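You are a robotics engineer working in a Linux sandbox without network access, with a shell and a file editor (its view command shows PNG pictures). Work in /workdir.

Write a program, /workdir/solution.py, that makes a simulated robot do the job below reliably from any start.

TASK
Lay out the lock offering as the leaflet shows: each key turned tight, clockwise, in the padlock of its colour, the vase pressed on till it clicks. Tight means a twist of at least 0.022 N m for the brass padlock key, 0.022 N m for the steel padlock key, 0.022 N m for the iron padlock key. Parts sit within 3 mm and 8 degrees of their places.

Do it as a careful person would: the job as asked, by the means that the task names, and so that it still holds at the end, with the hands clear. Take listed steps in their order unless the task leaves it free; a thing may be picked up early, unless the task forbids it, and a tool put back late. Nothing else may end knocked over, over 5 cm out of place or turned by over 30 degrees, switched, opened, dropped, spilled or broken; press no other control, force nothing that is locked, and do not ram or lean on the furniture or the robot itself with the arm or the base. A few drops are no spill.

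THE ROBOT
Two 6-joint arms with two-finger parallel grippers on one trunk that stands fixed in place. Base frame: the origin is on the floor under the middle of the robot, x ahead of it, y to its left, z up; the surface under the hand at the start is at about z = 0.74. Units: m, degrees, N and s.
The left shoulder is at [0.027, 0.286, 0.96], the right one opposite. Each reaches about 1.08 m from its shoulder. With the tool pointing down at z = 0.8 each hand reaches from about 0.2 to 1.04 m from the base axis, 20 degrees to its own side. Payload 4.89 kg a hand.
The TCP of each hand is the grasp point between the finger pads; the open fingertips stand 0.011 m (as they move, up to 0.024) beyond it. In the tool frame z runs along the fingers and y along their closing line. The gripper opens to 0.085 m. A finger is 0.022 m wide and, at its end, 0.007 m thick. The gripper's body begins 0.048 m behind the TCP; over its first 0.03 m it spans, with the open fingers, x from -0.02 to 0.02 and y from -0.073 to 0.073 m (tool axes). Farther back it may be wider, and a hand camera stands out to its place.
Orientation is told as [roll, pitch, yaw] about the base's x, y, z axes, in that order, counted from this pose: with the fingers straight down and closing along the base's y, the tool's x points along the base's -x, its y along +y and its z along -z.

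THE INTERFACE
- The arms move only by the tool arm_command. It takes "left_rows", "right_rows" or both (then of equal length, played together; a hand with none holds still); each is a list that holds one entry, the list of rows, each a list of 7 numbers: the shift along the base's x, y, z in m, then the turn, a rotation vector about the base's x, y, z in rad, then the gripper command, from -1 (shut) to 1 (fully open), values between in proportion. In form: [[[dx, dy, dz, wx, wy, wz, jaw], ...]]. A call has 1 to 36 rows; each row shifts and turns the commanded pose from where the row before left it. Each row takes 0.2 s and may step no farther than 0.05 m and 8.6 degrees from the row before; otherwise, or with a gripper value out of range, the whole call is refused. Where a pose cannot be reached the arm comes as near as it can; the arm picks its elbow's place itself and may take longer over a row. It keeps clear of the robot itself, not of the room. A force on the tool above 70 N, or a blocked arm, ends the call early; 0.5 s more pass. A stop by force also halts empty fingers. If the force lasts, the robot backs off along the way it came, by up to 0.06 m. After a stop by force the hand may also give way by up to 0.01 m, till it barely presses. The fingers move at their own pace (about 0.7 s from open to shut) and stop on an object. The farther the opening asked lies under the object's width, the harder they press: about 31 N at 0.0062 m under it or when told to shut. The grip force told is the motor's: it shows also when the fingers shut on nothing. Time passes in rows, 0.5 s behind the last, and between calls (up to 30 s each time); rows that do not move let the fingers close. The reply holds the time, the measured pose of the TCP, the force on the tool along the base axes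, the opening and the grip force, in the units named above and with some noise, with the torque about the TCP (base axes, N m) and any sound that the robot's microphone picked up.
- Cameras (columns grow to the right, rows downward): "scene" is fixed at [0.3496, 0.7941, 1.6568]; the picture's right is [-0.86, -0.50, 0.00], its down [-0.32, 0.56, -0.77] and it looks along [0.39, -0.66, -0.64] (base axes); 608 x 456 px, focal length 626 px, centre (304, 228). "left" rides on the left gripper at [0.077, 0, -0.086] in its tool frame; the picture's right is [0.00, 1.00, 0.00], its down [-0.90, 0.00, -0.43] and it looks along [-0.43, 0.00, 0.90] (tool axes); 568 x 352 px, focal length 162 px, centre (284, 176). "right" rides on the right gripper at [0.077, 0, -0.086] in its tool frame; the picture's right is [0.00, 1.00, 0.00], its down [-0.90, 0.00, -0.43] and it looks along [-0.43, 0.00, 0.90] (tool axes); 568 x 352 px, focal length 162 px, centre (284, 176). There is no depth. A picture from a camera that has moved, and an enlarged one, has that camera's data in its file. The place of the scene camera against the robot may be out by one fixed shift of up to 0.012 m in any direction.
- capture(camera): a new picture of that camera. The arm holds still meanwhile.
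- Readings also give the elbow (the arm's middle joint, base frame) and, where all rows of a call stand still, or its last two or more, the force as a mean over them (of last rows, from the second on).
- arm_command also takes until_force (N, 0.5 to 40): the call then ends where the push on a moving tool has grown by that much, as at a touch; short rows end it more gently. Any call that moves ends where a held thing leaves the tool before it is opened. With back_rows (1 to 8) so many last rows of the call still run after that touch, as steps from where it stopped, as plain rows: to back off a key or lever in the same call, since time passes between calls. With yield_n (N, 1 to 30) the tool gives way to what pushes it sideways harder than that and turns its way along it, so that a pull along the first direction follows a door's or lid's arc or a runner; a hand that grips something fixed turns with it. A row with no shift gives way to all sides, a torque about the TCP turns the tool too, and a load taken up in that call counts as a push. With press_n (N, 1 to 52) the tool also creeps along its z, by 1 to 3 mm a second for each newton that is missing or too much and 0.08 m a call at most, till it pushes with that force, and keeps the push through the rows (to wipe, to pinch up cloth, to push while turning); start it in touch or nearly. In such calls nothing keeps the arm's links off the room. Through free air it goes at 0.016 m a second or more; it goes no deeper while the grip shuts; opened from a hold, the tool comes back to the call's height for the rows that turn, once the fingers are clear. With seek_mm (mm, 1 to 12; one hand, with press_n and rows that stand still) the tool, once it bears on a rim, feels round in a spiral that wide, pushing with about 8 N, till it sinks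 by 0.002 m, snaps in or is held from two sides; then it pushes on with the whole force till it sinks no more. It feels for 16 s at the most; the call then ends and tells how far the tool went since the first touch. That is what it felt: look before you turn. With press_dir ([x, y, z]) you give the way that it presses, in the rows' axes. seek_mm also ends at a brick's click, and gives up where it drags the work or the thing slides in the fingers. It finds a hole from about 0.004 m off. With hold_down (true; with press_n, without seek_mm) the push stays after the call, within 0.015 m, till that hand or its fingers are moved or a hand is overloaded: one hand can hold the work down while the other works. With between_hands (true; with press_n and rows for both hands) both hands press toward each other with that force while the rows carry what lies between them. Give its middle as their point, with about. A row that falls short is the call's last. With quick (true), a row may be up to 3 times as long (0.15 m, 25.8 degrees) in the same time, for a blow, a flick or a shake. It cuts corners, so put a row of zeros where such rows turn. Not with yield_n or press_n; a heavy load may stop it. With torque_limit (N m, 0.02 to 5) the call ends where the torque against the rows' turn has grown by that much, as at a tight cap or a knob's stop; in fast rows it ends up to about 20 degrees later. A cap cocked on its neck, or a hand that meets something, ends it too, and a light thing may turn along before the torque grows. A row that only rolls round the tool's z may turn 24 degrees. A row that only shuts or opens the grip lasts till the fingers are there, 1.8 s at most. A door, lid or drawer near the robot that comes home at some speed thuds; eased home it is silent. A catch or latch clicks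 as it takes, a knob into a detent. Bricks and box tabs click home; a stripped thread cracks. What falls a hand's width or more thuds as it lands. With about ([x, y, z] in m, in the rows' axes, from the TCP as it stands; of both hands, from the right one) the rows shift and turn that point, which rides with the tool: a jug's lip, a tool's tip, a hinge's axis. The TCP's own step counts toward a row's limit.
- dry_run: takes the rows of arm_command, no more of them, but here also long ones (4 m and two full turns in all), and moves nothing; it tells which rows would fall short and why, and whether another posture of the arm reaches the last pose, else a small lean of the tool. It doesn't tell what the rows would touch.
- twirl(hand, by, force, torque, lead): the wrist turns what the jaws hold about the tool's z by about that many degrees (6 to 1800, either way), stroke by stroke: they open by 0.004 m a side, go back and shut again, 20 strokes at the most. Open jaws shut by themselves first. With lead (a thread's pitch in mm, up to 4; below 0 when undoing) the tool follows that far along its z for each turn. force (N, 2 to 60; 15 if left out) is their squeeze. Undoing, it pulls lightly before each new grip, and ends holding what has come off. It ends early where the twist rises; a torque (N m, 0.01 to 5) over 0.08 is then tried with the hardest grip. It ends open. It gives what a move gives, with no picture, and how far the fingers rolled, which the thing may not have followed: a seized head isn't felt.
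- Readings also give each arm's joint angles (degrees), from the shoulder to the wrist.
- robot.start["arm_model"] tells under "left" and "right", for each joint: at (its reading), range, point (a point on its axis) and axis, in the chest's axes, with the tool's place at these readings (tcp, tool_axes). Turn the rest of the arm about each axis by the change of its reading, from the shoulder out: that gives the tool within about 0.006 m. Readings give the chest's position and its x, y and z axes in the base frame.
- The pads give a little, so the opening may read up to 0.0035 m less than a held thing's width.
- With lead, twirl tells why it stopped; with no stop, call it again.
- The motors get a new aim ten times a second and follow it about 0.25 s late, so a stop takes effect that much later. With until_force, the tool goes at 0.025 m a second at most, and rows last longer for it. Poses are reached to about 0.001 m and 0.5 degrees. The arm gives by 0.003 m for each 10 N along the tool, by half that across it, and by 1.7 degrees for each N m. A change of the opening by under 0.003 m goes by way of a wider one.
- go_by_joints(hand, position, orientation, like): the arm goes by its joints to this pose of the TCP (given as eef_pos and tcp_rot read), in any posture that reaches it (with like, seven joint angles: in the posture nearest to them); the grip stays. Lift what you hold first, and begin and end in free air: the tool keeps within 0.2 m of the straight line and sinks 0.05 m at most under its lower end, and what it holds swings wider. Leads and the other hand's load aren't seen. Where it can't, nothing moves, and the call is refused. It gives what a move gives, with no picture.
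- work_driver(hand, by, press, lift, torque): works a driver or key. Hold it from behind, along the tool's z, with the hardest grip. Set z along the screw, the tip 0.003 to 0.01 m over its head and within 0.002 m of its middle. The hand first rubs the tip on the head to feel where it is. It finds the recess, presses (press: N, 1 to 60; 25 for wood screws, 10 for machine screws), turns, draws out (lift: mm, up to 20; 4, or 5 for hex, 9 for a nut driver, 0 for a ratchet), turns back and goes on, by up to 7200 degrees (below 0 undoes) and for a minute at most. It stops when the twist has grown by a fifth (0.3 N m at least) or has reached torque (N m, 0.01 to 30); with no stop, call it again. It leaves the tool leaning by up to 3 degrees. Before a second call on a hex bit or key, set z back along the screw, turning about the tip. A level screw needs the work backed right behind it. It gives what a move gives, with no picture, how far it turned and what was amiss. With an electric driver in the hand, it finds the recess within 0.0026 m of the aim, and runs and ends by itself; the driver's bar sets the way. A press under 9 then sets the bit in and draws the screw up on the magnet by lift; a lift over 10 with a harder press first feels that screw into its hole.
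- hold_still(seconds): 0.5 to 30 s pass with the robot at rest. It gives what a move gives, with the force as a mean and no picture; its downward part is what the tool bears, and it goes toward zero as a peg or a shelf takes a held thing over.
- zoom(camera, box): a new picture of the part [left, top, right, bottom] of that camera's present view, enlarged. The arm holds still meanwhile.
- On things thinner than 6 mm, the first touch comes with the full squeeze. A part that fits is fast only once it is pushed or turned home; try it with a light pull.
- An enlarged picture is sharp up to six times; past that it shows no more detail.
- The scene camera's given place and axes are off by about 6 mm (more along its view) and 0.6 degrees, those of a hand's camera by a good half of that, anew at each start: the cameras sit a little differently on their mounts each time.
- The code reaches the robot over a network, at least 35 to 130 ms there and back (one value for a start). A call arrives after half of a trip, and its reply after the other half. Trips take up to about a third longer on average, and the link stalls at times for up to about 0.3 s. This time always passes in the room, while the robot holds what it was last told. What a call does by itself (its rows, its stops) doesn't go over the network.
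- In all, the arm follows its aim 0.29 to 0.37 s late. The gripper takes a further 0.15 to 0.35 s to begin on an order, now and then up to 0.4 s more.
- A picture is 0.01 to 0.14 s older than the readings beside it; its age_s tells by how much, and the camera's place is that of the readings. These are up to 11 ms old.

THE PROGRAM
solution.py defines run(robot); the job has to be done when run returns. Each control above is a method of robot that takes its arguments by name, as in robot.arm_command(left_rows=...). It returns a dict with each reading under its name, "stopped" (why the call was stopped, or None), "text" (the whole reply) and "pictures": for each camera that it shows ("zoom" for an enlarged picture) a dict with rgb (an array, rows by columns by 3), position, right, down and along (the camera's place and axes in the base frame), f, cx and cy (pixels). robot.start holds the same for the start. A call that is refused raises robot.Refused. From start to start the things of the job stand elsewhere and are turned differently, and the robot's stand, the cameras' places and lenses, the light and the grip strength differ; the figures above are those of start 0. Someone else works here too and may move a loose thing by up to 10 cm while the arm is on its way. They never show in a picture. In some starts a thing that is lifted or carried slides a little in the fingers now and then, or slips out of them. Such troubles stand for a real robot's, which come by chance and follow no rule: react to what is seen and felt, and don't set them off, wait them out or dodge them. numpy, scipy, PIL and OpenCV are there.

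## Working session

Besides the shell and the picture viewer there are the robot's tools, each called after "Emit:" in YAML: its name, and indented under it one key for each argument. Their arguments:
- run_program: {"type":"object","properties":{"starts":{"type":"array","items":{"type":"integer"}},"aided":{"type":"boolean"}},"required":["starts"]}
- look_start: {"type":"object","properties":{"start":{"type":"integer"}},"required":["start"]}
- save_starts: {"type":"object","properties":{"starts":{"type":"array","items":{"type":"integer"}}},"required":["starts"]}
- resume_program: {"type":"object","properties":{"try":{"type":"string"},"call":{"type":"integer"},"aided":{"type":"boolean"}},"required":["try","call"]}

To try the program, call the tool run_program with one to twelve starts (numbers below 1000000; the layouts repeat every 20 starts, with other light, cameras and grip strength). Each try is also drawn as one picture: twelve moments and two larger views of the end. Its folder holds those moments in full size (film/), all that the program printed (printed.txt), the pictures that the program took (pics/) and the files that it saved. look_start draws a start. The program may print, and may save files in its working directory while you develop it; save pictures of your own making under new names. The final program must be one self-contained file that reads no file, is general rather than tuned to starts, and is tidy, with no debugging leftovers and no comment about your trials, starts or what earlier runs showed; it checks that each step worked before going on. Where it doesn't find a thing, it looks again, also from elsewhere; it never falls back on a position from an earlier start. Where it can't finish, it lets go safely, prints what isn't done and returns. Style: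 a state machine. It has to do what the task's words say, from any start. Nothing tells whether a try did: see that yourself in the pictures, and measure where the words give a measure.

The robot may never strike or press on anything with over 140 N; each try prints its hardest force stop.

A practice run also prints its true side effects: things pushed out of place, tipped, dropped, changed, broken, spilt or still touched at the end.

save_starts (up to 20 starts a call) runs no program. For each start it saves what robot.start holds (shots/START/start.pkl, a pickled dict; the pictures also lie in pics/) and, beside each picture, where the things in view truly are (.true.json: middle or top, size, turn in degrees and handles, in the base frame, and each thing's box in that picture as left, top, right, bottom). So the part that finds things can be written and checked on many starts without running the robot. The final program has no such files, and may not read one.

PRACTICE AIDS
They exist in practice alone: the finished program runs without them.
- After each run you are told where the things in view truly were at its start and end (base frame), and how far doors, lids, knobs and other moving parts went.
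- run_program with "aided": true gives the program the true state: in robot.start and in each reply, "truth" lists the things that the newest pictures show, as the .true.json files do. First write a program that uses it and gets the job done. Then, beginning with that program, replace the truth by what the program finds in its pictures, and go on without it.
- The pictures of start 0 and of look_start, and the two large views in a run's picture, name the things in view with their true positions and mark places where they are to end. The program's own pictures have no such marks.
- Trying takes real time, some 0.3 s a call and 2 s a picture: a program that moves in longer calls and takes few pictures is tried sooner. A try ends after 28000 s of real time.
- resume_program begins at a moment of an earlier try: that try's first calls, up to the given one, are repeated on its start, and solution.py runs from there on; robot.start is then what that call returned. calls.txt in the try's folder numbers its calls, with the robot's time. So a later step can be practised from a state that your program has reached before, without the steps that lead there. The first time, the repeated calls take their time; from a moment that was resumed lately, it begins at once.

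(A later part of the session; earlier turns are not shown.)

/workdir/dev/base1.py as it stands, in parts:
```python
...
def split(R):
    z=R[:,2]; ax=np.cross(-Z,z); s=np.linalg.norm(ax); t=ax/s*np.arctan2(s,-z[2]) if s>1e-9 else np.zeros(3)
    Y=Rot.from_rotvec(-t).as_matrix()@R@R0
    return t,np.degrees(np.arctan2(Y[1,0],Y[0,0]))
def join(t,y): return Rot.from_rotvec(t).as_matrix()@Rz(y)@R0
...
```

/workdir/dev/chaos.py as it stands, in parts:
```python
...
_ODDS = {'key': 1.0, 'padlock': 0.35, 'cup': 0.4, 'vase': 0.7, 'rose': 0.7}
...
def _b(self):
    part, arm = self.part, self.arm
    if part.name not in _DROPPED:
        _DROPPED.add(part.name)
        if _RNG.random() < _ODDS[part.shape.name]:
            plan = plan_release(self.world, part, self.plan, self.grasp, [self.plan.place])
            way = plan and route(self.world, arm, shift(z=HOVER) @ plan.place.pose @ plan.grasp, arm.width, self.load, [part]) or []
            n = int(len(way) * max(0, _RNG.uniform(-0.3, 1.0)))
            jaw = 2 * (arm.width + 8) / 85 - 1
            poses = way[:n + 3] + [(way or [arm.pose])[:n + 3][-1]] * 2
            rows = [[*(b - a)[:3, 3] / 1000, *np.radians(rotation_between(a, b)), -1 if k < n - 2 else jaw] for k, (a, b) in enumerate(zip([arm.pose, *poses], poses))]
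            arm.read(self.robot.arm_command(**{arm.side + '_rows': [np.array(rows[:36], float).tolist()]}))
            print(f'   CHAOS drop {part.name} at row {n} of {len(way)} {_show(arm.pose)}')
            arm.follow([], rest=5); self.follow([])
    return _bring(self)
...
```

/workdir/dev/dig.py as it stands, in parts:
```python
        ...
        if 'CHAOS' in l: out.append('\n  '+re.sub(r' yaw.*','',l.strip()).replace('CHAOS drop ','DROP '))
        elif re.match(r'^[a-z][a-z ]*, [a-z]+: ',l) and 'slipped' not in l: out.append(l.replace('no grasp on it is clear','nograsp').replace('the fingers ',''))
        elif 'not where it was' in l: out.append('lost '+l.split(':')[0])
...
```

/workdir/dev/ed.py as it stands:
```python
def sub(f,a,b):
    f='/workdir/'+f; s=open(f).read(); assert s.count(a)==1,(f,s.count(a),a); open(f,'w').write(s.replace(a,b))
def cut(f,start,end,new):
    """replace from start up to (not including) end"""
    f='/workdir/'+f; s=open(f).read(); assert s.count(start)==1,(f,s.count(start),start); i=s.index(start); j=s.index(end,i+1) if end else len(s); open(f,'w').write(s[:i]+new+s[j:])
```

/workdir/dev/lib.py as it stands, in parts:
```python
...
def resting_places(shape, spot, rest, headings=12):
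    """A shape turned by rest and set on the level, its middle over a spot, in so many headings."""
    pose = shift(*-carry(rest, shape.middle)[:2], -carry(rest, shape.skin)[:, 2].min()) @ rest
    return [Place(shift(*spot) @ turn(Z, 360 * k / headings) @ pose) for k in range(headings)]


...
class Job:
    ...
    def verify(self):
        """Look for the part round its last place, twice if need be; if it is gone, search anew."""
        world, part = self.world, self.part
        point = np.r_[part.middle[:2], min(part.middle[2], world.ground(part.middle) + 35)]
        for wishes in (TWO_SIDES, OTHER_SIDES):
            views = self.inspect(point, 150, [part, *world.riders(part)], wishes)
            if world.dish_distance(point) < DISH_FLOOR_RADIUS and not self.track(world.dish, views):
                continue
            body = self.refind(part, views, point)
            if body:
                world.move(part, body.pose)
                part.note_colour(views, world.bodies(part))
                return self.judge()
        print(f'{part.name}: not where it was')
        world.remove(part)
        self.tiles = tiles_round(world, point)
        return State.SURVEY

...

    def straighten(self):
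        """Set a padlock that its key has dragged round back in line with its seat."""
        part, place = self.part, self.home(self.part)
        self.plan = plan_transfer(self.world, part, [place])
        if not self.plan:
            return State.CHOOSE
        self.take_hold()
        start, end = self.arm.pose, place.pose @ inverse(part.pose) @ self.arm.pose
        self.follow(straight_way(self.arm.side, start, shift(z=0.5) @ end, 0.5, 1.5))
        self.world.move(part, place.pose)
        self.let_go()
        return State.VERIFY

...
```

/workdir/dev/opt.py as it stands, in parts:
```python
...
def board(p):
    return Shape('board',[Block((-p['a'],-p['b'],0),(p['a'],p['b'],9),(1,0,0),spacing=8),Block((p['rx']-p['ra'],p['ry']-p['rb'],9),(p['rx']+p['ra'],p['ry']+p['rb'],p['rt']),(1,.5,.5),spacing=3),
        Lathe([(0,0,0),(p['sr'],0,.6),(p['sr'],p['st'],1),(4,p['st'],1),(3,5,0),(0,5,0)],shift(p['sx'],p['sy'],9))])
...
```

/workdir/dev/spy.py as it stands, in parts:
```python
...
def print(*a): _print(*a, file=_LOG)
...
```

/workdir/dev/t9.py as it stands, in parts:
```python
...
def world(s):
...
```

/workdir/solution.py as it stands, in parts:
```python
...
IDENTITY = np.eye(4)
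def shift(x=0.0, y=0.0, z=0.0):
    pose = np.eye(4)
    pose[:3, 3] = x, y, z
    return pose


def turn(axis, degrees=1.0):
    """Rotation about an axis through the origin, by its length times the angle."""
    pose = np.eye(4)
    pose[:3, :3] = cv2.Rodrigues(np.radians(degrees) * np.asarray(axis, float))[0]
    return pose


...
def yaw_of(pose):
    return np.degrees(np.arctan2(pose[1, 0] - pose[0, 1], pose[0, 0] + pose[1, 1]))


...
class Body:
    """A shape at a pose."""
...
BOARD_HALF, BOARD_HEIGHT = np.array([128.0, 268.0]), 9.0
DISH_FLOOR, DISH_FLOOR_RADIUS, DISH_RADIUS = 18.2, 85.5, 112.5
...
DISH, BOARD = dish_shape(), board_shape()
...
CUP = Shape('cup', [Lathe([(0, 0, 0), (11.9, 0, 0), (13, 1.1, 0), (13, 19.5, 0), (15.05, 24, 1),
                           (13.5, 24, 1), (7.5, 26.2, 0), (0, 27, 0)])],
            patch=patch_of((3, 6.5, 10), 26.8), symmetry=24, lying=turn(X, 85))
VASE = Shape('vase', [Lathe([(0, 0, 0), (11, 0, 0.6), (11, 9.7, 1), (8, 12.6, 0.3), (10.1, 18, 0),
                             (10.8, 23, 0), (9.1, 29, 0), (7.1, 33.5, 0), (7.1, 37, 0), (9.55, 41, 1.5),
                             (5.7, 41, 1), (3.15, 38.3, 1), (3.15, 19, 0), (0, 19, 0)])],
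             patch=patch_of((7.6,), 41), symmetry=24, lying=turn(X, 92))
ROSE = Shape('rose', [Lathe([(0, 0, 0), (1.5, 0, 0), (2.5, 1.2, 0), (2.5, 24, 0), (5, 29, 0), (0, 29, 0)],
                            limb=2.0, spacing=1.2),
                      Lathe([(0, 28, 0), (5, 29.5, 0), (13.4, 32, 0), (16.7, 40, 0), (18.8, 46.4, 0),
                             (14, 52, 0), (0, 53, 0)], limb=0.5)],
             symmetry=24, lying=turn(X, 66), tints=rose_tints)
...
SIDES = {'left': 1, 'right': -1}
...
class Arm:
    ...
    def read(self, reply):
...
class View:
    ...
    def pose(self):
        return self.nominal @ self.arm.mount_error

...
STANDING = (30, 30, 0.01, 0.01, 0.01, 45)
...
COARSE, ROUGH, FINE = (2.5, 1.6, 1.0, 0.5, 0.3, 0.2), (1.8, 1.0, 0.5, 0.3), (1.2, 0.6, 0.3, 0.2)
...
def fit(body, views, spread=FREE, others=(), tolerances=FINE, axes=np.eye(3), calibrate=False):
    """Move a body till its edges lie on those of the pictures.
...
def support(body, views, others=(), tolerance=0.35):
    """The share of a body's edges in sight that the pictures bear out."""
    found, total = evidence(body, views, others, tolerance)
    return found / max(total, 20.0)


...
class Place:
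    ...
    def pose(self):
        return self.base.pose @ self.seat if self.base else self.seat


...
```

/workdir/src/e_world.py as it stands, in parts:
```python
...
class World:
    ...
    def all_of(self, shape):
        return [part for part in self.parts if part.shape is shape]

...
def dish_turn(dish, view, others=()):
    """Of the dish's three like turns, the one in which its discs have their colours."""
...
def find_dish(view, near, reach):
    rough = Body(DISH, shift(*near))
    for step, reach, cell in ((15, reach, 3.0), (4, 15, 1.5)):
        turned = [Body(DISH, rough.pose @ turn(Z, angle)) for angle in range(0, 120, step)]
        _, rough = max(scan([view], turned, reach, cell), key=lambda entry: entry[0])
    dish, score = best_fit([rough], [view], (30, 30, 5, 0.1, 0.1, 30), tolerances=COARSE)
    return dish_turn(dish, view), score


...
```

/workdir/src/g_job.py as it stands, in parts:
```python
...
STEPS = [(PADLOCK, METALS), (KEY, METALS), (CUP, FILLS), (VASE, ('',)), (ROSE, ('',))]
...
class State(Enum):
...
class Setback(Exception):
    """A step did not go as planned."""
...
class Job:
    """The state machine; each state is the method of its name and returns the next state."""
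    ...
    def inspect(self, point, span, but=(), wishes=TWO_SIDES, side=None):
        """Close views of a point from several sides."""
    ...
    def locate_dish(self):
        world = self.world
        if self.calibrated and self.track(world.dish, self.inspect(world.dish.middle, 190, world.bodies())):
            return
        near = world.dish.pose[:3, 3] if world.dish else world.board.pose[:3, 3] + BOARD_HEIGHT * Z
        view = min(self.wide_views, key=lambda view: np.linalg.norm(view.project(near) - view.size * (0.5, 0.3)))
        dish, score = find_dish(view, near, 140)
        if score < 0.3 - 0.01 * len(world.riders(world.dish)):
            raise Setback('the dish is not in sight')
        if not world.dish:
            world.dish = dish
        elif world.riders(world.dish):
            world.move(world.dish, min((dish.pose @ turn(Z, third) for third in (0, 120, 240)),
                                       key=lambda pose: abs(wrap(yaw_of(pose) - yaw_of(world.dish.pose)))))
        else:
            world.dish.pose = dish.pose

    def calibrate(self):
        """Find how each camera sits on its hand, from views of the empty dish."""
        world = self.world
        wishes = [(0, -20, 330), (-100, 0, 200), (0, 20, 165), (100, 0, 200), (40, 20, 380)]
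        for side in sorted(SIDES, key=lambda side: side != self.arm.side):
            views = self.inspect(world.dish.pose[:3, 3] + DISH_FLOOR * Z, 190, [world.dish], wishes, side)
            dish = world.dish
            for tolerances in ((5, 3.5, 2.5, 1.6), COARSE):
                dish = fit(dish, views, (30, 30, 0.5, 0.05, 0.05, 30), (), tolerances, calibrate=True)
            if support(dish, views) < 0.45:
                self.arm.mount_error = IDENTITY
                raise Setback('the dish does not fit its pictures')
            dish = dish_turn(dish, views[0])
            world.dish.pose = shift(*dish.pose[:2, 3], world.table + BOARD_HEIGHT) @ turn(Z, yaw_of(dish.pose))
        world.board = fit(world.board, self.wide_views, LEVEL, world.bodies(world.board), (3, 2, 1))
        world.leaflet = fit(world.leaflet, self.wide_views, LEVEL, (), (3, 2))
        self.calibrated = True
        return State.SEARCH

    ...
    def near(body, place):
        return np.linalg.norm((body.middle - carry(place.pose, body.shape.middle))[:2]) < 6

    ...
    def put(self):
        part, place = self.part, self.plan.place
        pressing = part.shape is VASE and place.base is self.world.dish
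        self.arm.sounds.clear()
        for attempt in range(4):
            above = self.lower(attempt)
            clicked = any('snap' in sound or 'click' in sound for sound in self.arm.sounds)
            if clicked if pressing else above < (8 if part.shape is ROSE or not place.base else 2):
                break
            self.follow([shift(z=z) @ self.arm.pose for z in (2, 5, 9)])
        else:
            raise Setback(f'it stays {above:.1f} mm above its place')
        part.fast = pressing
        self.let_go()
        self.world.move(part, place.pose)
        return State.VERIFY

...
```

```bash
cd /workdir && sed -n '1,16p;78,108p' runs/025_start100/log.txt | cut -c1-200; grep -h -A1 "== calibrate" runs/025*/log.txt runs/019*/log.txt runs/020*/log.txt | grep dish | cut -c1-200; grep -h "^    key" runs/025*/log.txt | cut -c1-75 | awk 'NR%3==1'
```

```text
== survey #0 t=0 
   dish (837.9,-27.1,741.6) yaw 0.1 tilt 0.0  err [ 2.9  7.9 -6.9] [copper lock dish yaw -90.0 tilt 0] [array([0., 0., 0.]), array([0., 0., 0.])]
== calibrate #15 t=23 
   dish (833.1,-34.2,749.0) yaw 0.1 tilt 0.0  err [-1.9  0.8  0.5] [copper lock dish yaw -90.0 tilt 0] [array([-4.2,  1.9,  0.4]), array([ -6. ,   0.1, -12.6])]
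== search #36 t=69 
   track board True 0.66 d [ 0.1 -0.2  0.3] -0.1 err [-1.8  0.9  0.9] [blu
   recognise [ 985. -280.  760.] cup 0.67
   recognise [ 714. -384.  760.] cup 0.78
   recognise [ 622. -195.  760.] vase 0.76
   recognise [ 610. -130.  760.] cup 0.77
   recognise [658.  -7. 760.] rose 0.55
   recognise [751. 208. 760.] padlock 0.68
   recognise [925. 152. 760.] padlock 0.79
   recognise [693. 112. 760.] padlock 0.71
    key (926.1,-274.4,755.5) yaw 90.2 tilt 1.2  err [-1.4  0.6  3.6] [steel padlock key yaw -90.0 tilt 0] [[124.0, 106.0, 98.0], [123.0, 110.0, 107.0]]
    key (926.3,-228.8,755.2) yaw 90.3 tilt 1.5  err [-1.3  1.   3.3] [brass padlock key yaw -90.0 tilt 0] [[140.0, 98.0, 40.0], [154.0, 110.0, 44.0]]
== prepare #162 t=342 steel key
   plan right cost 0.5 hold 34.0,12,0.0,24.6 lean 16 swing 0 to (811.4,5.9,772.5) yaw 120.4 tilt 0.5 cpu 0.0
== pick #162 t=342 steel key
   track key True 0.79 d [ 0.3  0.3 -0. ] -0.7 err [-1.2  0.8  3.6] [ste
    (926.5,-273.7,835.9) yaw 89.5 tilt 1.2  err [-1.   0.2  4. ] [steel padlock key yaw -90.0 tilt 0] w 25.0
== bring #171 t=364 steel key
   load 0.57 d [ 0.9  0.8 -0.6] rot [0.3 1.3 0.2] err [-1.6  0.7  3.4] [steel padlock key yaw -59.0 tilt 2]
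   track padlock True 0.69 d [-0.4  1.8  0.4] 0.6 err [-1.2  2.2  0.2] [ste
    (810.8,4.5,842.3) yaw 120.2 tilt 1.6  err [-1.6  0.7  3.4] [steel padlock key yaw -59.0 tilt 2] w 25.0
== put #174 t=367 steel key
   load 0.54 d [ 0.3  0.1 -0.1] rot [-0.2 -0.1 -0.3] err [-2.5 -0.2  4.4] [steel padlock key yaw -59.0 tilt 0]
   track padlock True 0.58 d [0.6 0.6 0.1] 0.1 err [-0.7  2.7  0.3] [ste
   #180 stop=stopped in row 5 (right hand): the force on the tool changed by as much as  heard=None F=[0.5, 0.9, 0.0] M=[-0.01, 0.04, -0.03] z=0.8338 w=0.025
   load 0.49 d [-0.4  0.1  0.6] rot [ 0.2  1.2 -0.4] err [-1.   1.2  3.3] [steel padlock key yaw -59.0 tilt 0]
   track padlock True 0.60 d [0.2 0.3 0.1] 0.1 err [-0.5  2.   0.4] [ste
   #191 stop=stopped in row 5 (right hand): the force on the tool changed by as much as  heard=None F=[-0.1, 0.4, 0.0] M=[-0.02, -0.01, 0.0] z=0.8339 w=0.025
   load 0.48 d [-0.  -0.   0.1] rot [-0.  -0.1 -0.7] err [-1.9  0.5  3. ] [steel padlock key yaw -59.0 tilt 1]
   track padlock True 0.62 d [-0.   0.2  0.1] 0.1 err [-0.5  2.2  0.4] [ste
   #201 stop=stopped in row 5 (right hand): the force on the tool changed by as much as  heard=None F=[0.3, 0.0, 0.6] M=[0.04, -0.02, 0.01] z=0.834 w=0.025
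   #202 stop=stopped in row 4 (right hand): it sank and bears again, or is held from two heard=None F=[0.5, -1.1, 0.3] M=[0.0, -0.02, -0.01] z=0.8215 w=0.025
   TRUTH steel padlock [0.806, 0.015, 0.776] y121.0 t0 -> [0.806, 0.015, 0.784] y121.0 t0
   TRUTH steel padlock [0.806, 0.015, 0.784] y121.0 t0 -> [0.808, 0.017, 0.79] y121.0 t1
   load 0.42 d [-2.4  0.2  0.6] rot [ 0.1 -3.4  0.2] err [-0.3  1.1  3.3] [steel padlock key yaw -59.0 tilt 1]
   track padlock False 0.27 d [0. 0. 0.] 0.0 err [ -1.5   0.2 -13.6] [
   TRUTH steel padlock [0.806, 0.015, 0.79] y121.0 t4 -> [0.806, 0.015, 0.777] y121.0 t4
   #210 stop=stopped in row 13 (right hand): the force on the tool changed by as much as heard=None F=[-0.2, -0.6, -0.6] M=[0.0, -0.08, 0.0] z=0.8231 w=0.025
   TRUTH steel padlock [0.805, 0.014, 0.776] y124.0 t2 -> [0.803, 0.015, 0.782] y124.0 t2
steel key, put: it stays 2.2 mm above its place
== recover #212 t=443 steel key
== bring #213 t=446 steel key
   TRUTH steel padlock [0.804, 0.015, 0.839] y124.0 t2 -> [0.924, -0.268, 0.826] y94.0 t2
   dish (833.1,-34.2,749.0) yaw 0.1 tilt 0.0  err [-1.9  0.8  0.5] [copper lock dish yaw -90.0 tilt 0] [array([-4.2,  1.9,  0.4]), array([ -6. ,   0.1, -12.6])]
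   dish (710.7,-14.3,749.0) yaw -179.7 tilt 0.0  err [-0.3 -0.3  0.5] [copper lock dish yaw 90.0 tilt 0] [array([ 2.4,  0.7, -0.4]), array([-2.7,  0.9,  1.6])]
   dish (799.5,69.4,749.0) yaw -0.2 tilt 0.0  err [-0.5  0.4  0.5] [copper lock dish yaw -90.0 tilt 0] [array([-0.6, -2.7,  5.2]), array([0.7, 1.9, 3.1])]
   dish (740.8,-77.9,749.0) yaw 0.3 tilt 0.0  err [0.8 0.1 0.5] [copper lock dish yaw -90.0 tilt 0] [array([-2.6,  4.6, -3.4]), array([0.6, 2.7, 0.5])]
   dish (784.8,14.7,749.0) yaw 0.1 tilt 0.0  err [-0.2 -0.3  0.5] [copper lock dish yaw -90.0 tilt 0] [array([-0.1,  0.6, -6.3]), array([-1.1,  0.2,  3.3])]
   dish (634.6,15.1,749.0) yaw 0.0 tilt 0.0  err [-0.4  0.1  0.5] [copper lock dish yaw -90.0 tilt 0] [array([ 0.3, -0.7, -1.3]), array([ 0.9, -2.3, -4.7])]
   dish (835.0,65.2,749.0) yaw -0.0 tilt 0.0  err [0.  0.2 0.5] [copper lock dish yaw -90.0 tilt 0] [array([ 1. , -0.1,  0.9]), array([ 1. ,  1.4, -3. ])]
   dish (684.7,-34.4,749.0) yaw 0.0 tilt 0.0  err [-0.3  0.6  0.5] [copper lock dish yaw -90.0 tilt 0] [array([2.8, 0.9, 0.6]), array([4.4, 0.1, 5. ])]
   dish (685.0,65.1,749.0) yaw -0.1 tilt 0.0  err [-0.   0.1  0.5] [copper lock dish yaw -90.0 tilt 0] [array([-3.9,  4.5, -2.8]), array([4.6, 2.1, 1.6])]
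   dish (834.5,-34.8,749.0) yaw 0.1 tilt 0.0  err [-0.5  0.2  0.5] [copper lock dish yaw -90.0 tilt 0] [array([ 0.9,  1. , -3. ]), array([-0.9,  1.7,  4.3])]
   dish (711.2,-14.1,749.0) yaw -179.8 tilt 0.0  err [ 0.2 -0.1  0.5] [copper lock dish yaw 90.0 tilt 0] [array([-1.3, -0.1,  2.8]), array([ 0.4,  2.9, -1.5])]
   dish (684.9,64.5,749.0) yaw 0.2 tilt 0.0  err [-0.1 -0.5  0.5] [copper lock dish yaw -90.0 tilt 0] [array([-1.7, -1.4, -3.1]), array([-3.8, -0.3, -4.4])]
   dish (691.2,117.4,749.0) yaw 0.1 tilt 0.0  err [ 0.2 -0.6  0.5] [copper lock dish yaw -90.0 tilt 0] [array([ 0.1, -3.5,  1.2]), array([-0.3, -3.6,  0.9])]
   dish (684.8,65.6,749.0) yaw 0.2 tilt 0.0  err [-0.2  0.6  0.5] [copper lock dish yaw -90.0 tilt 0] [array([ 4.1, -1.2,  3.7]), array([-0. ,  3.3, -7.9])]
   dish (835.0,65.0,749.0) yaw 0.0 tilt 0.0  err [0.  0.  0.5] [copper lock dish yaw -90.0 tilt 0] [array([ 1.6,  2.9, -1.6]), array([ 0.8,  1.4, -5.1])]
   dish (800.5,69.4,749.0) yaw -0.2 tilt 0.0  err [0.5 0.4 0.5] [copper lock dish yaw -90.0 tilt 0] [array([-1.8,  0.4,  2.7]), array([0.5, 5.1, 1.8])]
   dish (834.7,-34.8,749.0) yaw 0.0 tilt 0.0  err [-0.3  0.2  0.5] [copper lock dish yaw -90.0 tilt 0] [array([-1. ,  2.2,  3.3]), array([-0.4,  2.3, -4.2])]
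   dish (735.4,64.9,749.0) yaw -0.0 tilt 0.0  err [ 0.4 -0.1  0.5] [copper lock dish yaw -90.0 tilt 0] [array([ 3.6, -0.5,  6.3]), array([-0. , -2.3,  3.9])]
   dish (684.7,15.0,749.0) yaw -0.2 tilt 0.0  err [-0.3  0.   0.5] [copper lock dish yaw -90.0 tilt 0] [array([ 1.3, -2.2, -4.3]), array([2. , 3. , 1.2])]
   dish (685.0,-34.7,749.0) yaw 0.0 tilt 0.0  err [0.  0.3 0.5] [copper lock dish yaw -90.0 tilt 0] [array([ 2.5, -2.5,  8.6]), array([ 0.3,  2.1, -8. ])]
   dish (789.1,59.8,749.0) yaw -0.6 tilt 0.0  err [ 0.1 -0.2  0.5] [copper lock dish yaw -91.0 tilt 0] [array([3.1, 5.4, 4.7]), array([-1.6, -4.2,  5.2])]
   dish (684.9,65.3,749.0) yaw 0.1 tilt 0.0  err [-0.1  0.3  0.5] [copper lock dish yaw -90.0 tilt 0] [array([0.2, 0.5, 0.4]), array([-0.6, -1.7,  1.6])]
   dish (735.1,-35.2,749.0) yaw 0.1 tilt 0.0  err [ 0.1 -0.2  0.5] [copper lock dish yaw -90.0 tilt 0] [array([ 1.8, -1.3,  1.5]), array([-0.9, -1.4, -7.3])]
   dish (639.9,25.8,749.0) yaw -1.3 tilt 0.0  err [-0.1 -0.2  0.5] [copper lock dish yaw -91.0 tilt 0] [array([ 1. , -0.6, -9. ]), array([-0.9,  1.1, -0.4])]
   dish (684.6,115.3,749.0) yaw -0.1 tilt 0.0  err [-0.4  0.3  0.5] [copper lock dish yaw -90.0 tilt 0] [array([-2.1, -2.9, -2.6]), array([-2.8, -1.5,  7.1])]
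   dish (779.6,126.0,749.0) yaw -1.7 tilt 0.0  err [-0.4 -0.   0.5] [copper lock dish yaw -92.0 tilt 0] [array([-1. , -0.8, -2.1]), array([-1.1,  1.9,  6. ])]
    key (926.1,-274.4,755.5) yaw 90.2 tilt 1.2  err [-1.4  0.6  3.6] [steel
    key (927.0,-273.5,774.3) yaw 91.0 tilt 4.2  err [0.3 0.7 4.3] [steel pa
    key (927.0,-273.5,774.3) yaw 91.0 tilt 4.2  err [0.3 0.7 4.3] [steel pa
    key (927.0,-273.5,774.3) yaw 91.0 tilt 4.2  err [0.3 0.7 4.3] [steel pa
    key (777.8,-274.9,751.8) yaw 91.0 tilt 1.1  err [ 0.4  0.2 -0.1] [steel
    key (891.4,-170.8,751.4) yaw 90.0 tilt 1.0  err [-0.  -0.  -0.5] [steel
    key (834.5,-317.1,752.1) yaw 90.9 tilt 0.9  err [ 0.1 -0.1  0.2] [steel
    key (877.7,-225.1,752.2) yaw 90.4 tilt 1.4  err [ 0.2 -0.1  0.3] [steel
    key (727.6,-224.7,751.6) yaw 90.0 tilt 0.9  err [ 0.3  0.2 -0.3] [steel
    key (927.5,-174.8,751.7) yaw 90.1 tilt 0.9  err [ 0.2  0.3 -0.3] [steel
    key (777.5,-274.8,751.7) yaw 90.0 tilt 1.0  err [ 0.1  0.2 -0.2] [steel
    key (777.9,-176.0,751.2) yaw 89.9 tilt 1.8  err [ 0.5 -0.4 -0.7] [steel
```

```bash
cd /workdir/dev && python3 - <<'E'
from ed import *
G='src/g_job.py'
cut(G,"        wishes = [(0, -20, 330)","        world.board = fit(world.board, self.wide_views",'''        wishes = [(0, -20, 330), (-100, 0, 200), (0, 20, 165), (100, 0, 200), (40, 20, 380)]
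        for side in sorted(SIDES, key=lambda side: side != self.arm.side):
            views = self.inspect(world.dish.pose[:3, 3] + DISH_FLOOR * Z, 190, [world.dish], wishes, side)
            dish = world.dish
            for tolerances in ((5, 3.5, 2.5, 1.6), COARSE):
                dish = fit(dish, views, STANDING, (), tolerances, calibrate=True)
            if support(dish, views) < 0.45:
                self.arm.mount_error = IDENTITY
                raise Setback('the dish does not fit its pictures')
            world.dish.pose = dish_turn(dish, views[0]).pose
''')
sub('src/e_world.py',"""    return dish_turn(dish, view), score
""","""    dish = dish_turn(dish, view)
    return Body(DISH, shift(*dish.pose[:2, 3], near[2]) @ turn(Z, yaw_of(dish.pose))), score
""")
sub(G,"        near = world.dish.pose[:3, 3] if world.dish else world.board.pose[:3, 3] + BOARD_HEIGHT * Z\n","        near = np.r_[(world.dish or world.board).pose[:2, 3], world.table + BOARD_HEIGHT]\n")
sub(G,"if clicked if pressing else above < (8 if part.shape is ROSE or not place.base else 2):","if clicked if pressing else above < (0.38 * place.entry or 8):")
sub('dev/chaos.py',"_RNG.uniform(-0.3, 1.0)","_RNG.uniform(-0.6, 0.8)")
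open('/workdir/dev/keysonly.py','w').write('''
_ODDS.update(padlock=0.0)
del STEPS[2:]
_missing = Job.missing
Job.missing = lambda self: _missing(self) + [s for s, n in ((CUP, 3), (VASE, 1), (ROSE, 1)) if len(self.world.all_of(s)) < n and not _DROPPED]
Job.review = lambda self: State.FINISH
''')
E
cd ..; sh dev/build.sh dev/spy.py dev/chaos.py dev/keysonly.py; python3 -c "import ast;ast.parse(open('solution.py').read())"
```

```text
(no output)
```

Emit:
run_program:
  starts: [120,122,127,131]
  aided: true

```text
start 120: the program ran to its end; ended at 1787 s after 917 calls; force stops 0; side effects: none; picture: runs/026_start120/film.png
truly, at the start (base frame, m): copper lock dish middle [0.835, -0.035, 0.769], turned -90.0 degrees; brass padlock middle [0.918, 0.134, 0.758], turned 70.0 degrees; steel padlock middle [0.701, 0.124, 0.757], turned -80.0 degrees; iron padlock middle [0.747, 0.222, 0.758], turned -75.0 degrees; kumkum cup middle [0.995, -0.28, 0.754], turned 68.0 degrees; turmeric cup middle [0.604, -0.13, 0.754], turned -28.0 degrees; rice cup middle [0.709, -0.384, 0.754], turned 26.0 degrees; pink rose middle [0.681, 0.011, 0.766], turned 67.0 degrees; brass padlock key middle [0.927, -0.23, 0.775], turned -90.0 degrees; steel padlock key middle [0.927, -0.275, 0.775], turned -90.0 degrees; iron padlock key middle [0.927, -0.185, 0.775], turned -90.0 degrees; brass bud vase middle [0.619, -0.196, 0.761], turned 20.0 degrees
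truly, at the end (base frame, m): copper lock dish middle [0.834, -0.035, 0.769], turned -90.0 degrees; brass padlock middle [0.892, -0.035, 0.776], turned 0.0 degrees; steel padlock middle [0.806, 0.013, 0.776], turned 120.0 degrees; iron padlock middle [0.806, -0.084, 0.776], turned -119.0 degrees; kumkum cup middle [0.995, -0.28, 0.754], turned 68.0 degrees; turmeric cup middle [0.604, -0.13, 0.754], turned -28.0 degrees; rice cup middle [0.709, -0.384, 0.754], turned 26.0 degrees; pink rose middle [0.681, 0.011, 0.766], turned 67.0 degrees; brass padlock key middle [0.882, -0.035, 0.795], turned -179.0 degrees; steel padlock key middle [0.811, 0.005, 0.795], turned 119.0 degrees; iron padlock key middle [0.811, -0.075, 0.795], turned -119.0 degrees; brass bud vase middle [0.619, -0.196, 0.761], turned 20.0 degrees
The lock offering is laid out. calls 916 t 1787 cpu 181

start 122: the program ran to its end; ended at 1825 s after 836 calls; force stops 0; side effects: none; picture: runs/026_start122/film.png
truly, at the start (base frame, m): copper lock dish middle [0.64, 0.026, 0.769], turned -91.0 degrees; brass padlock middle [0.58, 0.201, 0.758], turned -6.0 degrees; steel padlock middle [0.724, 0.293, 0.759], turned -139.0 degrees; iron padlock middle [0.441, 0.136, 0.749], turned -56.0 degrees; kumkum cup middle [0.606, -0.146, 0.763], turned -18.0 degrees; turmeric cup middle [0.376, -0.16, 0.754], turned -155.0 degrees; rice cup middle [0.524, -0.316, 0.754], turned -95.0 degrees; pink rose middle [0.458, 0.061, 0.766], turned 17.0 degrees; brass padlock key middle [0.728, -0.171, 0.775], turned -91.0 degrees; steel padlock key middle [0.727, -0.216, 0.775], turned -91.0 degrees; iron padlock key middle [0.729, -0.126, 0.775], turned -91.0 degrees; brass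 bud vase middle [0.406, -0.003, 0.761], turned -90.0 degrees; blue felt board middle [0.64, 0.026, 0.754], turned -91.0 degrees; lock offering leaflet middle [0.903, -0.027, 0.873], turned -92.0 degrees
truly, at the end (base frame, m): copper lock dish middle [0.64, 0.025, 0.769], turned -91.0 degrees; brass padlock middle [0.697, 0.024, 0.776], turned -1.0 degrees; steel padlock middle [0.613, 0.075, 0.776], turned 120.0 degrees; iron padlock middle [0.61, -0.023, 0.776], turned -121.0 degrees; kumkum cup middle [0.606, -0.146, 0.763], turned -18.0 degrees; turmeric cup middle [0.376, -0.16, 0.754], turned -155.0 degrees; rice cup middle [0.524, -0.316, 0.754], turned -95.0 degrees; pink rose middle [0.458, 0.061, 0.766], turned 17.0 degrees; brass padlock key middle [0.702, -0.021, 0.771], turned -28.0 degrees; steel padlock key middle [0.618, 0.067, 0.795], turned -59.0 degrees; iron padlock key middle [0.615, -0.015, 0.795], turned 60.0 degrees; brass bud vase middle [0.406, -0.003, 0.761], turned -90.0 degrees
Not done: brass key calls 835 t 1824 cpu 299

start 127: the program ran to its end; ended at 1356 s after 658 calls; force stops 0; side effects: none; picture: runs/026_start127/film.png
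truly, at the start (base frame, m): copper lock dish middle [0.78, 0.126, 0.769], turned -92.0 degrees; brass padlock middle [0.878, 0.313, 0.758], turned -7.0 degrees; steel padlock middle [0.778, 0.309, 0.758], turned 116.0 degrees; iron padlock middle [0.648, 0.319, 0.756], turned -30.0 degrees; kumkum cup middle [0.744, -0.247, 0.754], turned -75.0 degrees; turmeric cup middle [0.81, -0.06, 0.763], turned 15.0 degrees; rice cup middle [0.597, 0.141, 0.754], turned -45.0 degrees; pink rose middle [0.699, -0.136, 0.775], turned 164.0 degrees; brass padlock key middle [0.866, -0.072, 0.775], turned -92.0 degrees; steel padlock key middle [0.865, -0.117, 0.775], turned -92.0 degrees; iron padlock key middle [0.867, -0.027, 0.775], turned -92.0 degrees; brass bud vase middle [0.817, -0.212, 0.761], turned 47.0 degrees; blue felt board middle [0.78, 0.126, 0.754], turned -92.0 degrees
truly, at the end (base frame, m): copper lock dish middle [0.78, 0.126, 0.769], turned -92.0 degrees; brass padlock middle [0.836, 0.124, 0.776], turned -2.0 degrees; steel padlock middle [0.753, 0.176, 0.776], turned 118.0 degrees; iron padlock middle [0.75, 0.077, 0.776], turned -120.0 degrees; kumkum cup middle [0.744, -0.247, 0.754], turned -75.0 degrees; turmeric cup middle [0.81, -0.06, 0.763], turned 15.0 degrees; rice cup middle [0.597, 0.141, 0.754], turned -45.0 degrees; pink rose middle [0.699, -0.136, 0.775], turned 164.0 degrees; brass padlock key middle [0.519, -0.135, 0.744], turned 180.0 degrees; steel padlock key middle [0.55, 0.001, 0.744], turned -1.0 degrees; iron padlock key middle [0.755, 0.086, 0.795], turned -119.0 degrees; brass bud vase middle [0.817, -0.212, 0.761], turned 47.0 degrees
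Not done: brass key, steel key calls 645 t 1356 cpu 135

start 131: the program ran to its end; ended at 1881 s after 827 calls; force stops 0; side effects: none; picture: runs/026_start131/film.png
truly, at the start (base frame, m): copper lock dish middle [0.691, 0.118, 0.769], turned -90.0 degrees; brass padlock middle [0.775, 0.36, 0.758], turned -66.0 degrees; steel padlock middle [0.616, 0.388, 0.759], turned -59.0 degrees; iron padlock middle [0.455, 0.07, 0.749], turned 118.0 degrees; kumkum cup middle [0.675, -0.258, 0.754], turned -175.0 degrees; turmeric cup middle [0.614, -0.085, 0.763], turned 22.0 degrees; rice cup middle [0.756, -0.213, 0.754], turned -120.0 degrees; pink rose middle [0.716, -0.057, 0.775], turned 100.0 degrees; brass padlock key middle [0.783, -0.077, 0.775], turned -90.0 degrees; steel padlock key middle [0.784, -0.122, 0.775], turned -90.0 degrees; iron padlock key middle [0.783, -0.032, 0.775], turned -90.0 degrees; brass bud vase middle [0.545, -0.096, 0.761], turned -167.0 degrees; blue felt board middle [0.691, 0.117, 0.754], turned -90.0 degrees
truly, at the end (base frame, m): copper lock dish middle [0.691, 0.117, 0.769], turned -90.0 degrees; brass padlock middle [0.748, 0.118, 0.776], turned 0.0 degrees; steel padlock middle [0.662, 0.166, 0.776], turned 120.0 degrees; iron padlock middle [0.663, 0.068, 0.776], turned -120.0 degrees; kumkum cup middle [0.675, -0.258, 0.754], turned -175.0 degrees; turmeric cup middle [0.614, -0.085, 0.763], turned 22.0 degrees; rice cup middle [0.756, -0.213, 0.754], turned -120.0 degrees; pink rose middle [0.716, -0.058, 0.775], turned 100.0 degrees; brass padlock key middle [0.474, 0.031, 0.744], turned 0.0 degrees; steel padlock key middle [0.667, 0.158, 0.795], turned -58.0 degrees; iron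 padlock key middle [0.668, 0.076, 0.795], turned 58.0 degrees; brass bud vase middle [0.545, -0.096, 0.761], turned -167.0 degrees
Not done: brass key calls 822 t 1881 cpu 272
```

```bash
cd /workdir; cat > dev/story.py <<'E'
# compact story of a log from the first trouble on: story.py DIR [from_call] [max_lines]
import sys,re
L=open(f'/workdir/runs/{sys.argv[1]}/log.txt').read().splitlines(); a=int(sys.argv[2]) if len(sys.argv)>2 else 0; b=int(sys.argv[3]) if len(sys.argv)>3 else 99999
n=0; out=[]
for l in L:
    m=re.match(r'== (\w+) #(\d+) t=\d+ ?(.*)',l)
    if m: n=int(m[2]); s=m[1]
    if not a<=n<=b: continue
    if m:
        if s=='prepare': out.append(f'\n#{n} {m[3]}:')
        elif s in('survey','drag','tighten','straighten'): out.append(s.upper())
    elif 'CHAOS' in l: out.append('DROP')
    elif l.startswith('   plan'): w=l.split(); out.append(f'[{w[1][0]} {w[3]} {w[5]} L{w[7]} ->t{w[-3]}]' if s=='prepare' else '')
    elif l.startswith('   recognise'): w=l.split(); out.append(f'r{w[-1]}' if float(w[-1])>.12 else '.')
    elif s=='verify' and re.match(r'    \(',l): out.append('V'+re.sub(r'\s+',' ',re.sub(r'\[[a-z ]* yaw','[',re.sub(r' w [\d.]+$','',l))).replace('yaw ','y').replace('tilt ','t'))
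    elif re.match(r'^[a-z][a-z ]*, [a-z]+: ',l): out.append('!'+l.split(', ',1)[1])
    elif 'not where it was' in l: out.append('LOST')
    elif 'turned by' in l: out.append(l.split(': ')[1][7:])
    elif l.startswith(('Not done','The lock')): out.append('\n'+l)
print(' '.join(out))
E
for s in 127 131; do python3 dev/story.py 026_start$s 160; done
```

```text
#160 brass padlock: [l 0.0 13,4.5,0.0,40 L0 ->t0.2] V (826.1,123.5,766.7) y-1.0 t1.2 err [ 0.1 -0.5 -0.4] [ -2.0 t0] 
#193 steel key: [r 0.5 34.0,12,0.0,24.6 L16 ->t0.4] DROP !bring: it slipped out of the fingers . . LOST V (826.3,-13.6,838.6) y98.7 t0.7 err [-40.9 13.7 86.7] [ -92.0 t0] SURVEY r0.43 r0.48 
#253 brass key: [l 1.0 34.0,12,0.0,24.6 L16 ->t1.1] DROP !bring: it slipped out of the fingers . . LOST V (834.5,72.6,842.3) y156.5 t4.4 err [-52.7 41.2 112.4] [ -67.0 t94] SURVEY r0.43 r0.43 
#310 iron key: [l 0.5 34.0,12,0.0,24.6 L16 ->t0.5] DROP !bring: it slipped out of the fingers . . LOST V (792.3,48.1,840.6) y67.8 t0.9 err [-33.8 48.7 110.7] [ -133.0 t94] SURVEY r0.29 r0.37 
#367 steel key: [r 6.7 3.5,1.1,0,14.4 L10 ->t94.0] r0.40 r0.44 V (549.7,22.8,745.1) y-0.4 t94.0 err [-0.5 -0.2 -0.5] [ 0.0 t94] 
#405 steel key: [l 11.8 34.0,1.5,9.5,24.6 L49 ->t0.2] !bring: row 1 steps farther than a row can; nothing moved !bring: row 1 steps farther than a row can; nothing moved !bring: row 1 steps farther than a row can; nothing moved !bring: row 1 steps farther than a row can; nothing moved !bring: row 1 steps farther than a row can; nothing moved !bring: row 1 steps farther than a row can; nothing moved r0.41 r0.41 V (549.7,23.7,745.1) y-0.5 t94.0 err [-0.5 -0.3 -0.5] [ -1.0 t94] 
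#435 brass key: [l 7.9 34.0,1.4,-9.5,24.6 L12 ->t94.0] r0.38 r0.41 V (519.8,-112.2,745.1) y0.3 t94.0 err [-0.1 -0.2 -0.5] [ -180.0 t94] 
#470 brass key: [r 11.8 34.0,1.5,9.5,24.6 L49 ->t0.2] !bring: row 1 steps farther than a row can; nothing moved !bring: row 1 steps farther than a row can; nothing moved !bring: row 1 steps farther than a row can; nothing moved !bring: row 1 steps farther than a row can; nothing moved !bring: row 1 steps farther than a row can; nothing moved !bring: row 1 steps farther than a row can; nothing moved r0.36 r0.40 V (519.2,-112.0,745.1) y-0.1 t94.0 err [ 0.1 -0. -0.5] [ 180.0 t94] 
#500 iron key: [r 8.5 34.0,1.4,-9.5,24.6 L19 ->t94.0] r0.35 r0.42 V (447.4,124.1,745.1) y30.9 t94.0 err [ 0.2 0.3 -0.5] [ 31.0 t94] 
#537 iron key: [l 11.8 34.0,1.5,9.5,24.6 L49 ->t0.2] V (867.2,-73.0,752.7) y89.9 t2.3 err [0.3 0.2 0.8] [ 90.0 t0] 
#568 iron key: [r 0.6 34.0,12,0.0,24.6 L17 ->t0.6] V (755.3,86.7,772.1) y-120.6 t0.4 err [ 0.3 0.6 -0.8] [ 59.0 t0] TIGHTEN by 188 degrees, to a twist of 0.075 N m  V (755.1,85.6,766.7) y-127.6 t0.2 err [ 0. -0.4 -0.3] [ -128.0 t0] STRAIGHTEN  V (754.4,85.7,766.9) y-119.4 t0.5 err [-0.6 0. -0. ] [ -120.0 t0] 
Not done: brass key, steel key
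r0.42 r0.39 V (772.9,-86.8,775.3) y107.9 t113.7 err [-0.5 0.1 0. ] [ 117.0 t113] 
#174 steel key: [l -1.0 0,0,0.0,0 L0 ->t113.7] DRAG r0.43 r0.47 V (759.3,-108.7,754.1) y10.5 t94.0 err [ 0.1 0. -0.5] [ -170.0 t94] 
#195 steel key: [l -2.9 0,0,0.0,0 L0 ->t94.0] DRAG r0.42 r0.46 V (760.7,-110.9,754.1) y17.5 t94.0 err [-0.2 0.1 -0.5] [ -163.0 t94] 
#217 brass key: [l 1.0 34.0,9,0.0,4 L1 ->t1.7] DROP !bring: it slipped out of the fingers . r0.34 r0.41 V (783.6,-29.6,777.1) y86.8 t117.7 err [-0.4 -0.2 -0.6] [ 87.0 t118] 
#247 iron key: [l -4.0 0,0,0.0,0 L0 ->t117.7] DRAG r0.33 r0.44 V (831.7,-2.2,754.1) y69.8 t94.0 err [-0.9 -0.2 -0.5] [ 69.0 t94] 
#269 iron key: [l 6.3 3.5,1.1,0,14.4 L4 ->t94.0] DROP !bring: it slipped out of the fingers . . LOST V (756.0,10.3,816.0) y93.5 t93.0 err [-18. 80.1 58.8] [ -18.0 t88] SURVEY r0.44 r0.48 
#326 brass key: [r 7.6 23.1,1.3,-8,46.2 L6 ->t94.0] !bring: it cannot be put there as it lies in the fingers r0.42 r0.44 V (757.6,-49.4,755.5) y166.7 t88.4 err [-0.8 -0.2 0.1] [ -18.0 t88] 
#350 steel key: [r -2.3 0,0,0.0,0 L0 ->t94.0] DRAG r0.40 r0.50 V (751.1,-46.4,752.3) y176.6 t87.6 err [-0.5 -0.2 -2.7] [ -9.0 t88] 
#372 steel key: [l 1.9 0,0,0.0,0 L12 ->t87.6] DRAG r0.39 r0.44 V (736.4,-48.0,755.2) y-163.6 t88.1 err [-0.2 -0.6 -0.1] [ 11.0 t88] 
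#398 steel key: [l -1.0 0,0,0.0,0 L0 ->t88.1] DRAG r0.42 r0.48 V (736.8,-72.9,755.3) y-164.1 t88.4 err [-0. -0.6 -0.1] [ 10.0 t88] 
#422 steel key: [r 11.0 34.0,1.5,9.5,24.6 L44 ->t0.1] !put: it slipped out of the fingers r0.46 r0.46 V (763.7,-134.6,754.4) y27.2 t94.5 err [-0.3 -0.4 -0.4] [ -152.0 t94] 
#473 iron key: [l 0.5 34.0,12,0.0,24.6 L16 ->t0.6] !pick: it is not where it was r0.39 r0.44 V (856.1,-3.3,742.4) y84.2 t76.2 err [-1.1 -0.4 -0.2] [ 83.0 t76] . . LOST V (757.6,-49.4,755.5) y166.7 t88.4 err [-2.8 42.8 3.1] [ -152.0 t94] SURVEY r0.41 r0.47 V (716.9,-57.3,749.0) y-179.9 t0.0 err [-0.1 0.7 0.5] [ 100.0 t0] V (763.8,-134.7,753.9) y24.4 t94.3 err [-0.1 -0.4 -0.8] [ -152.0 t94] 
#537 iron key: [r 9.9 34.0,1.5,9.5,24.6 L39 ->t0.1] r0.35 . V (783.5,-123.0,753.2) y90.3 t0.4 err [-0.6 0.1 1.3] [ -90.0 t0] 
#567 iron key: [l 0.5 34.0,12,0.0,24.6 L15 ->t0.6] V (667.2,76.4,772.3) y-123.0 t0.5 err [-0.7 -0.4 -0.6] [ -122.0 t0] TIGHTEN by 187 degrees, to a twist of 0.078 N m  V (667.2,75.9,767.2) y-126.4 t0.5 err [-0.6 -0.2 0.2] [ -126.0 t0] STRAIGHTEN  V (667.3,75.9,766.5) y-120.0 t0.5 err [-0.7 -0.7 -0.4] [ -120.0 t0] 
#635 brass key: [r 7.9 3.5,1.1,-9,14.4 L10 ->t94.0] r0.38 r0.41 V (473.9,53.6,745.1) y-0.1 t94.0 err [-0.1 -0.5 -0.5] [ 0.0 t94] 
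#670 brass key: [l 11.8 34.0,1.5,9.5,24.6 L49 ->t0.1] !bring: row 1 steps farther than a row can; nothing moved !bring: row 1 steps farther than a row can; nothing moved !bring: row 1 steps farther than a row can; nothing moved !bring: row 1 steps farther than a row can; nothing moved r0.40 r0.41 V (473.6,53.8,745.1) y-0.0 t94.0 err [-0.4 -0.3 -0.5] [ 0.0 t94] 
#694 steel key: [r 8.1 34.0,1.4,9.5,24.6 L17 ->t94.0] r0.42 r0.42 V (448.8,147.1,745.1) y150.1 t94.0 err [ 0.3 0.1 -0.5] [ 150.0 t94] 
#730 steel key: [l 11.8 34.0,1.5,9.5,24.6 L49 ->t0.2] V (667.5,157.2,772.7) y122.9 t0.0 err [-0.5 -0.8 -0.2] [ 122.0 t0] TIGHTEN by 188 degrees, to a twist of 0.065 N m  V (666.4,157.8,767.1) y113.6 t0.2 err [-0.6 -0.1 0.1] [ 114.0 t0] STRAIGHTEN  V (666.5,157.4,766.5) y119.5 t0.3 err [-0.4 0.1 -0.5] [ 120.0 t0] 
Not done: brass key
```

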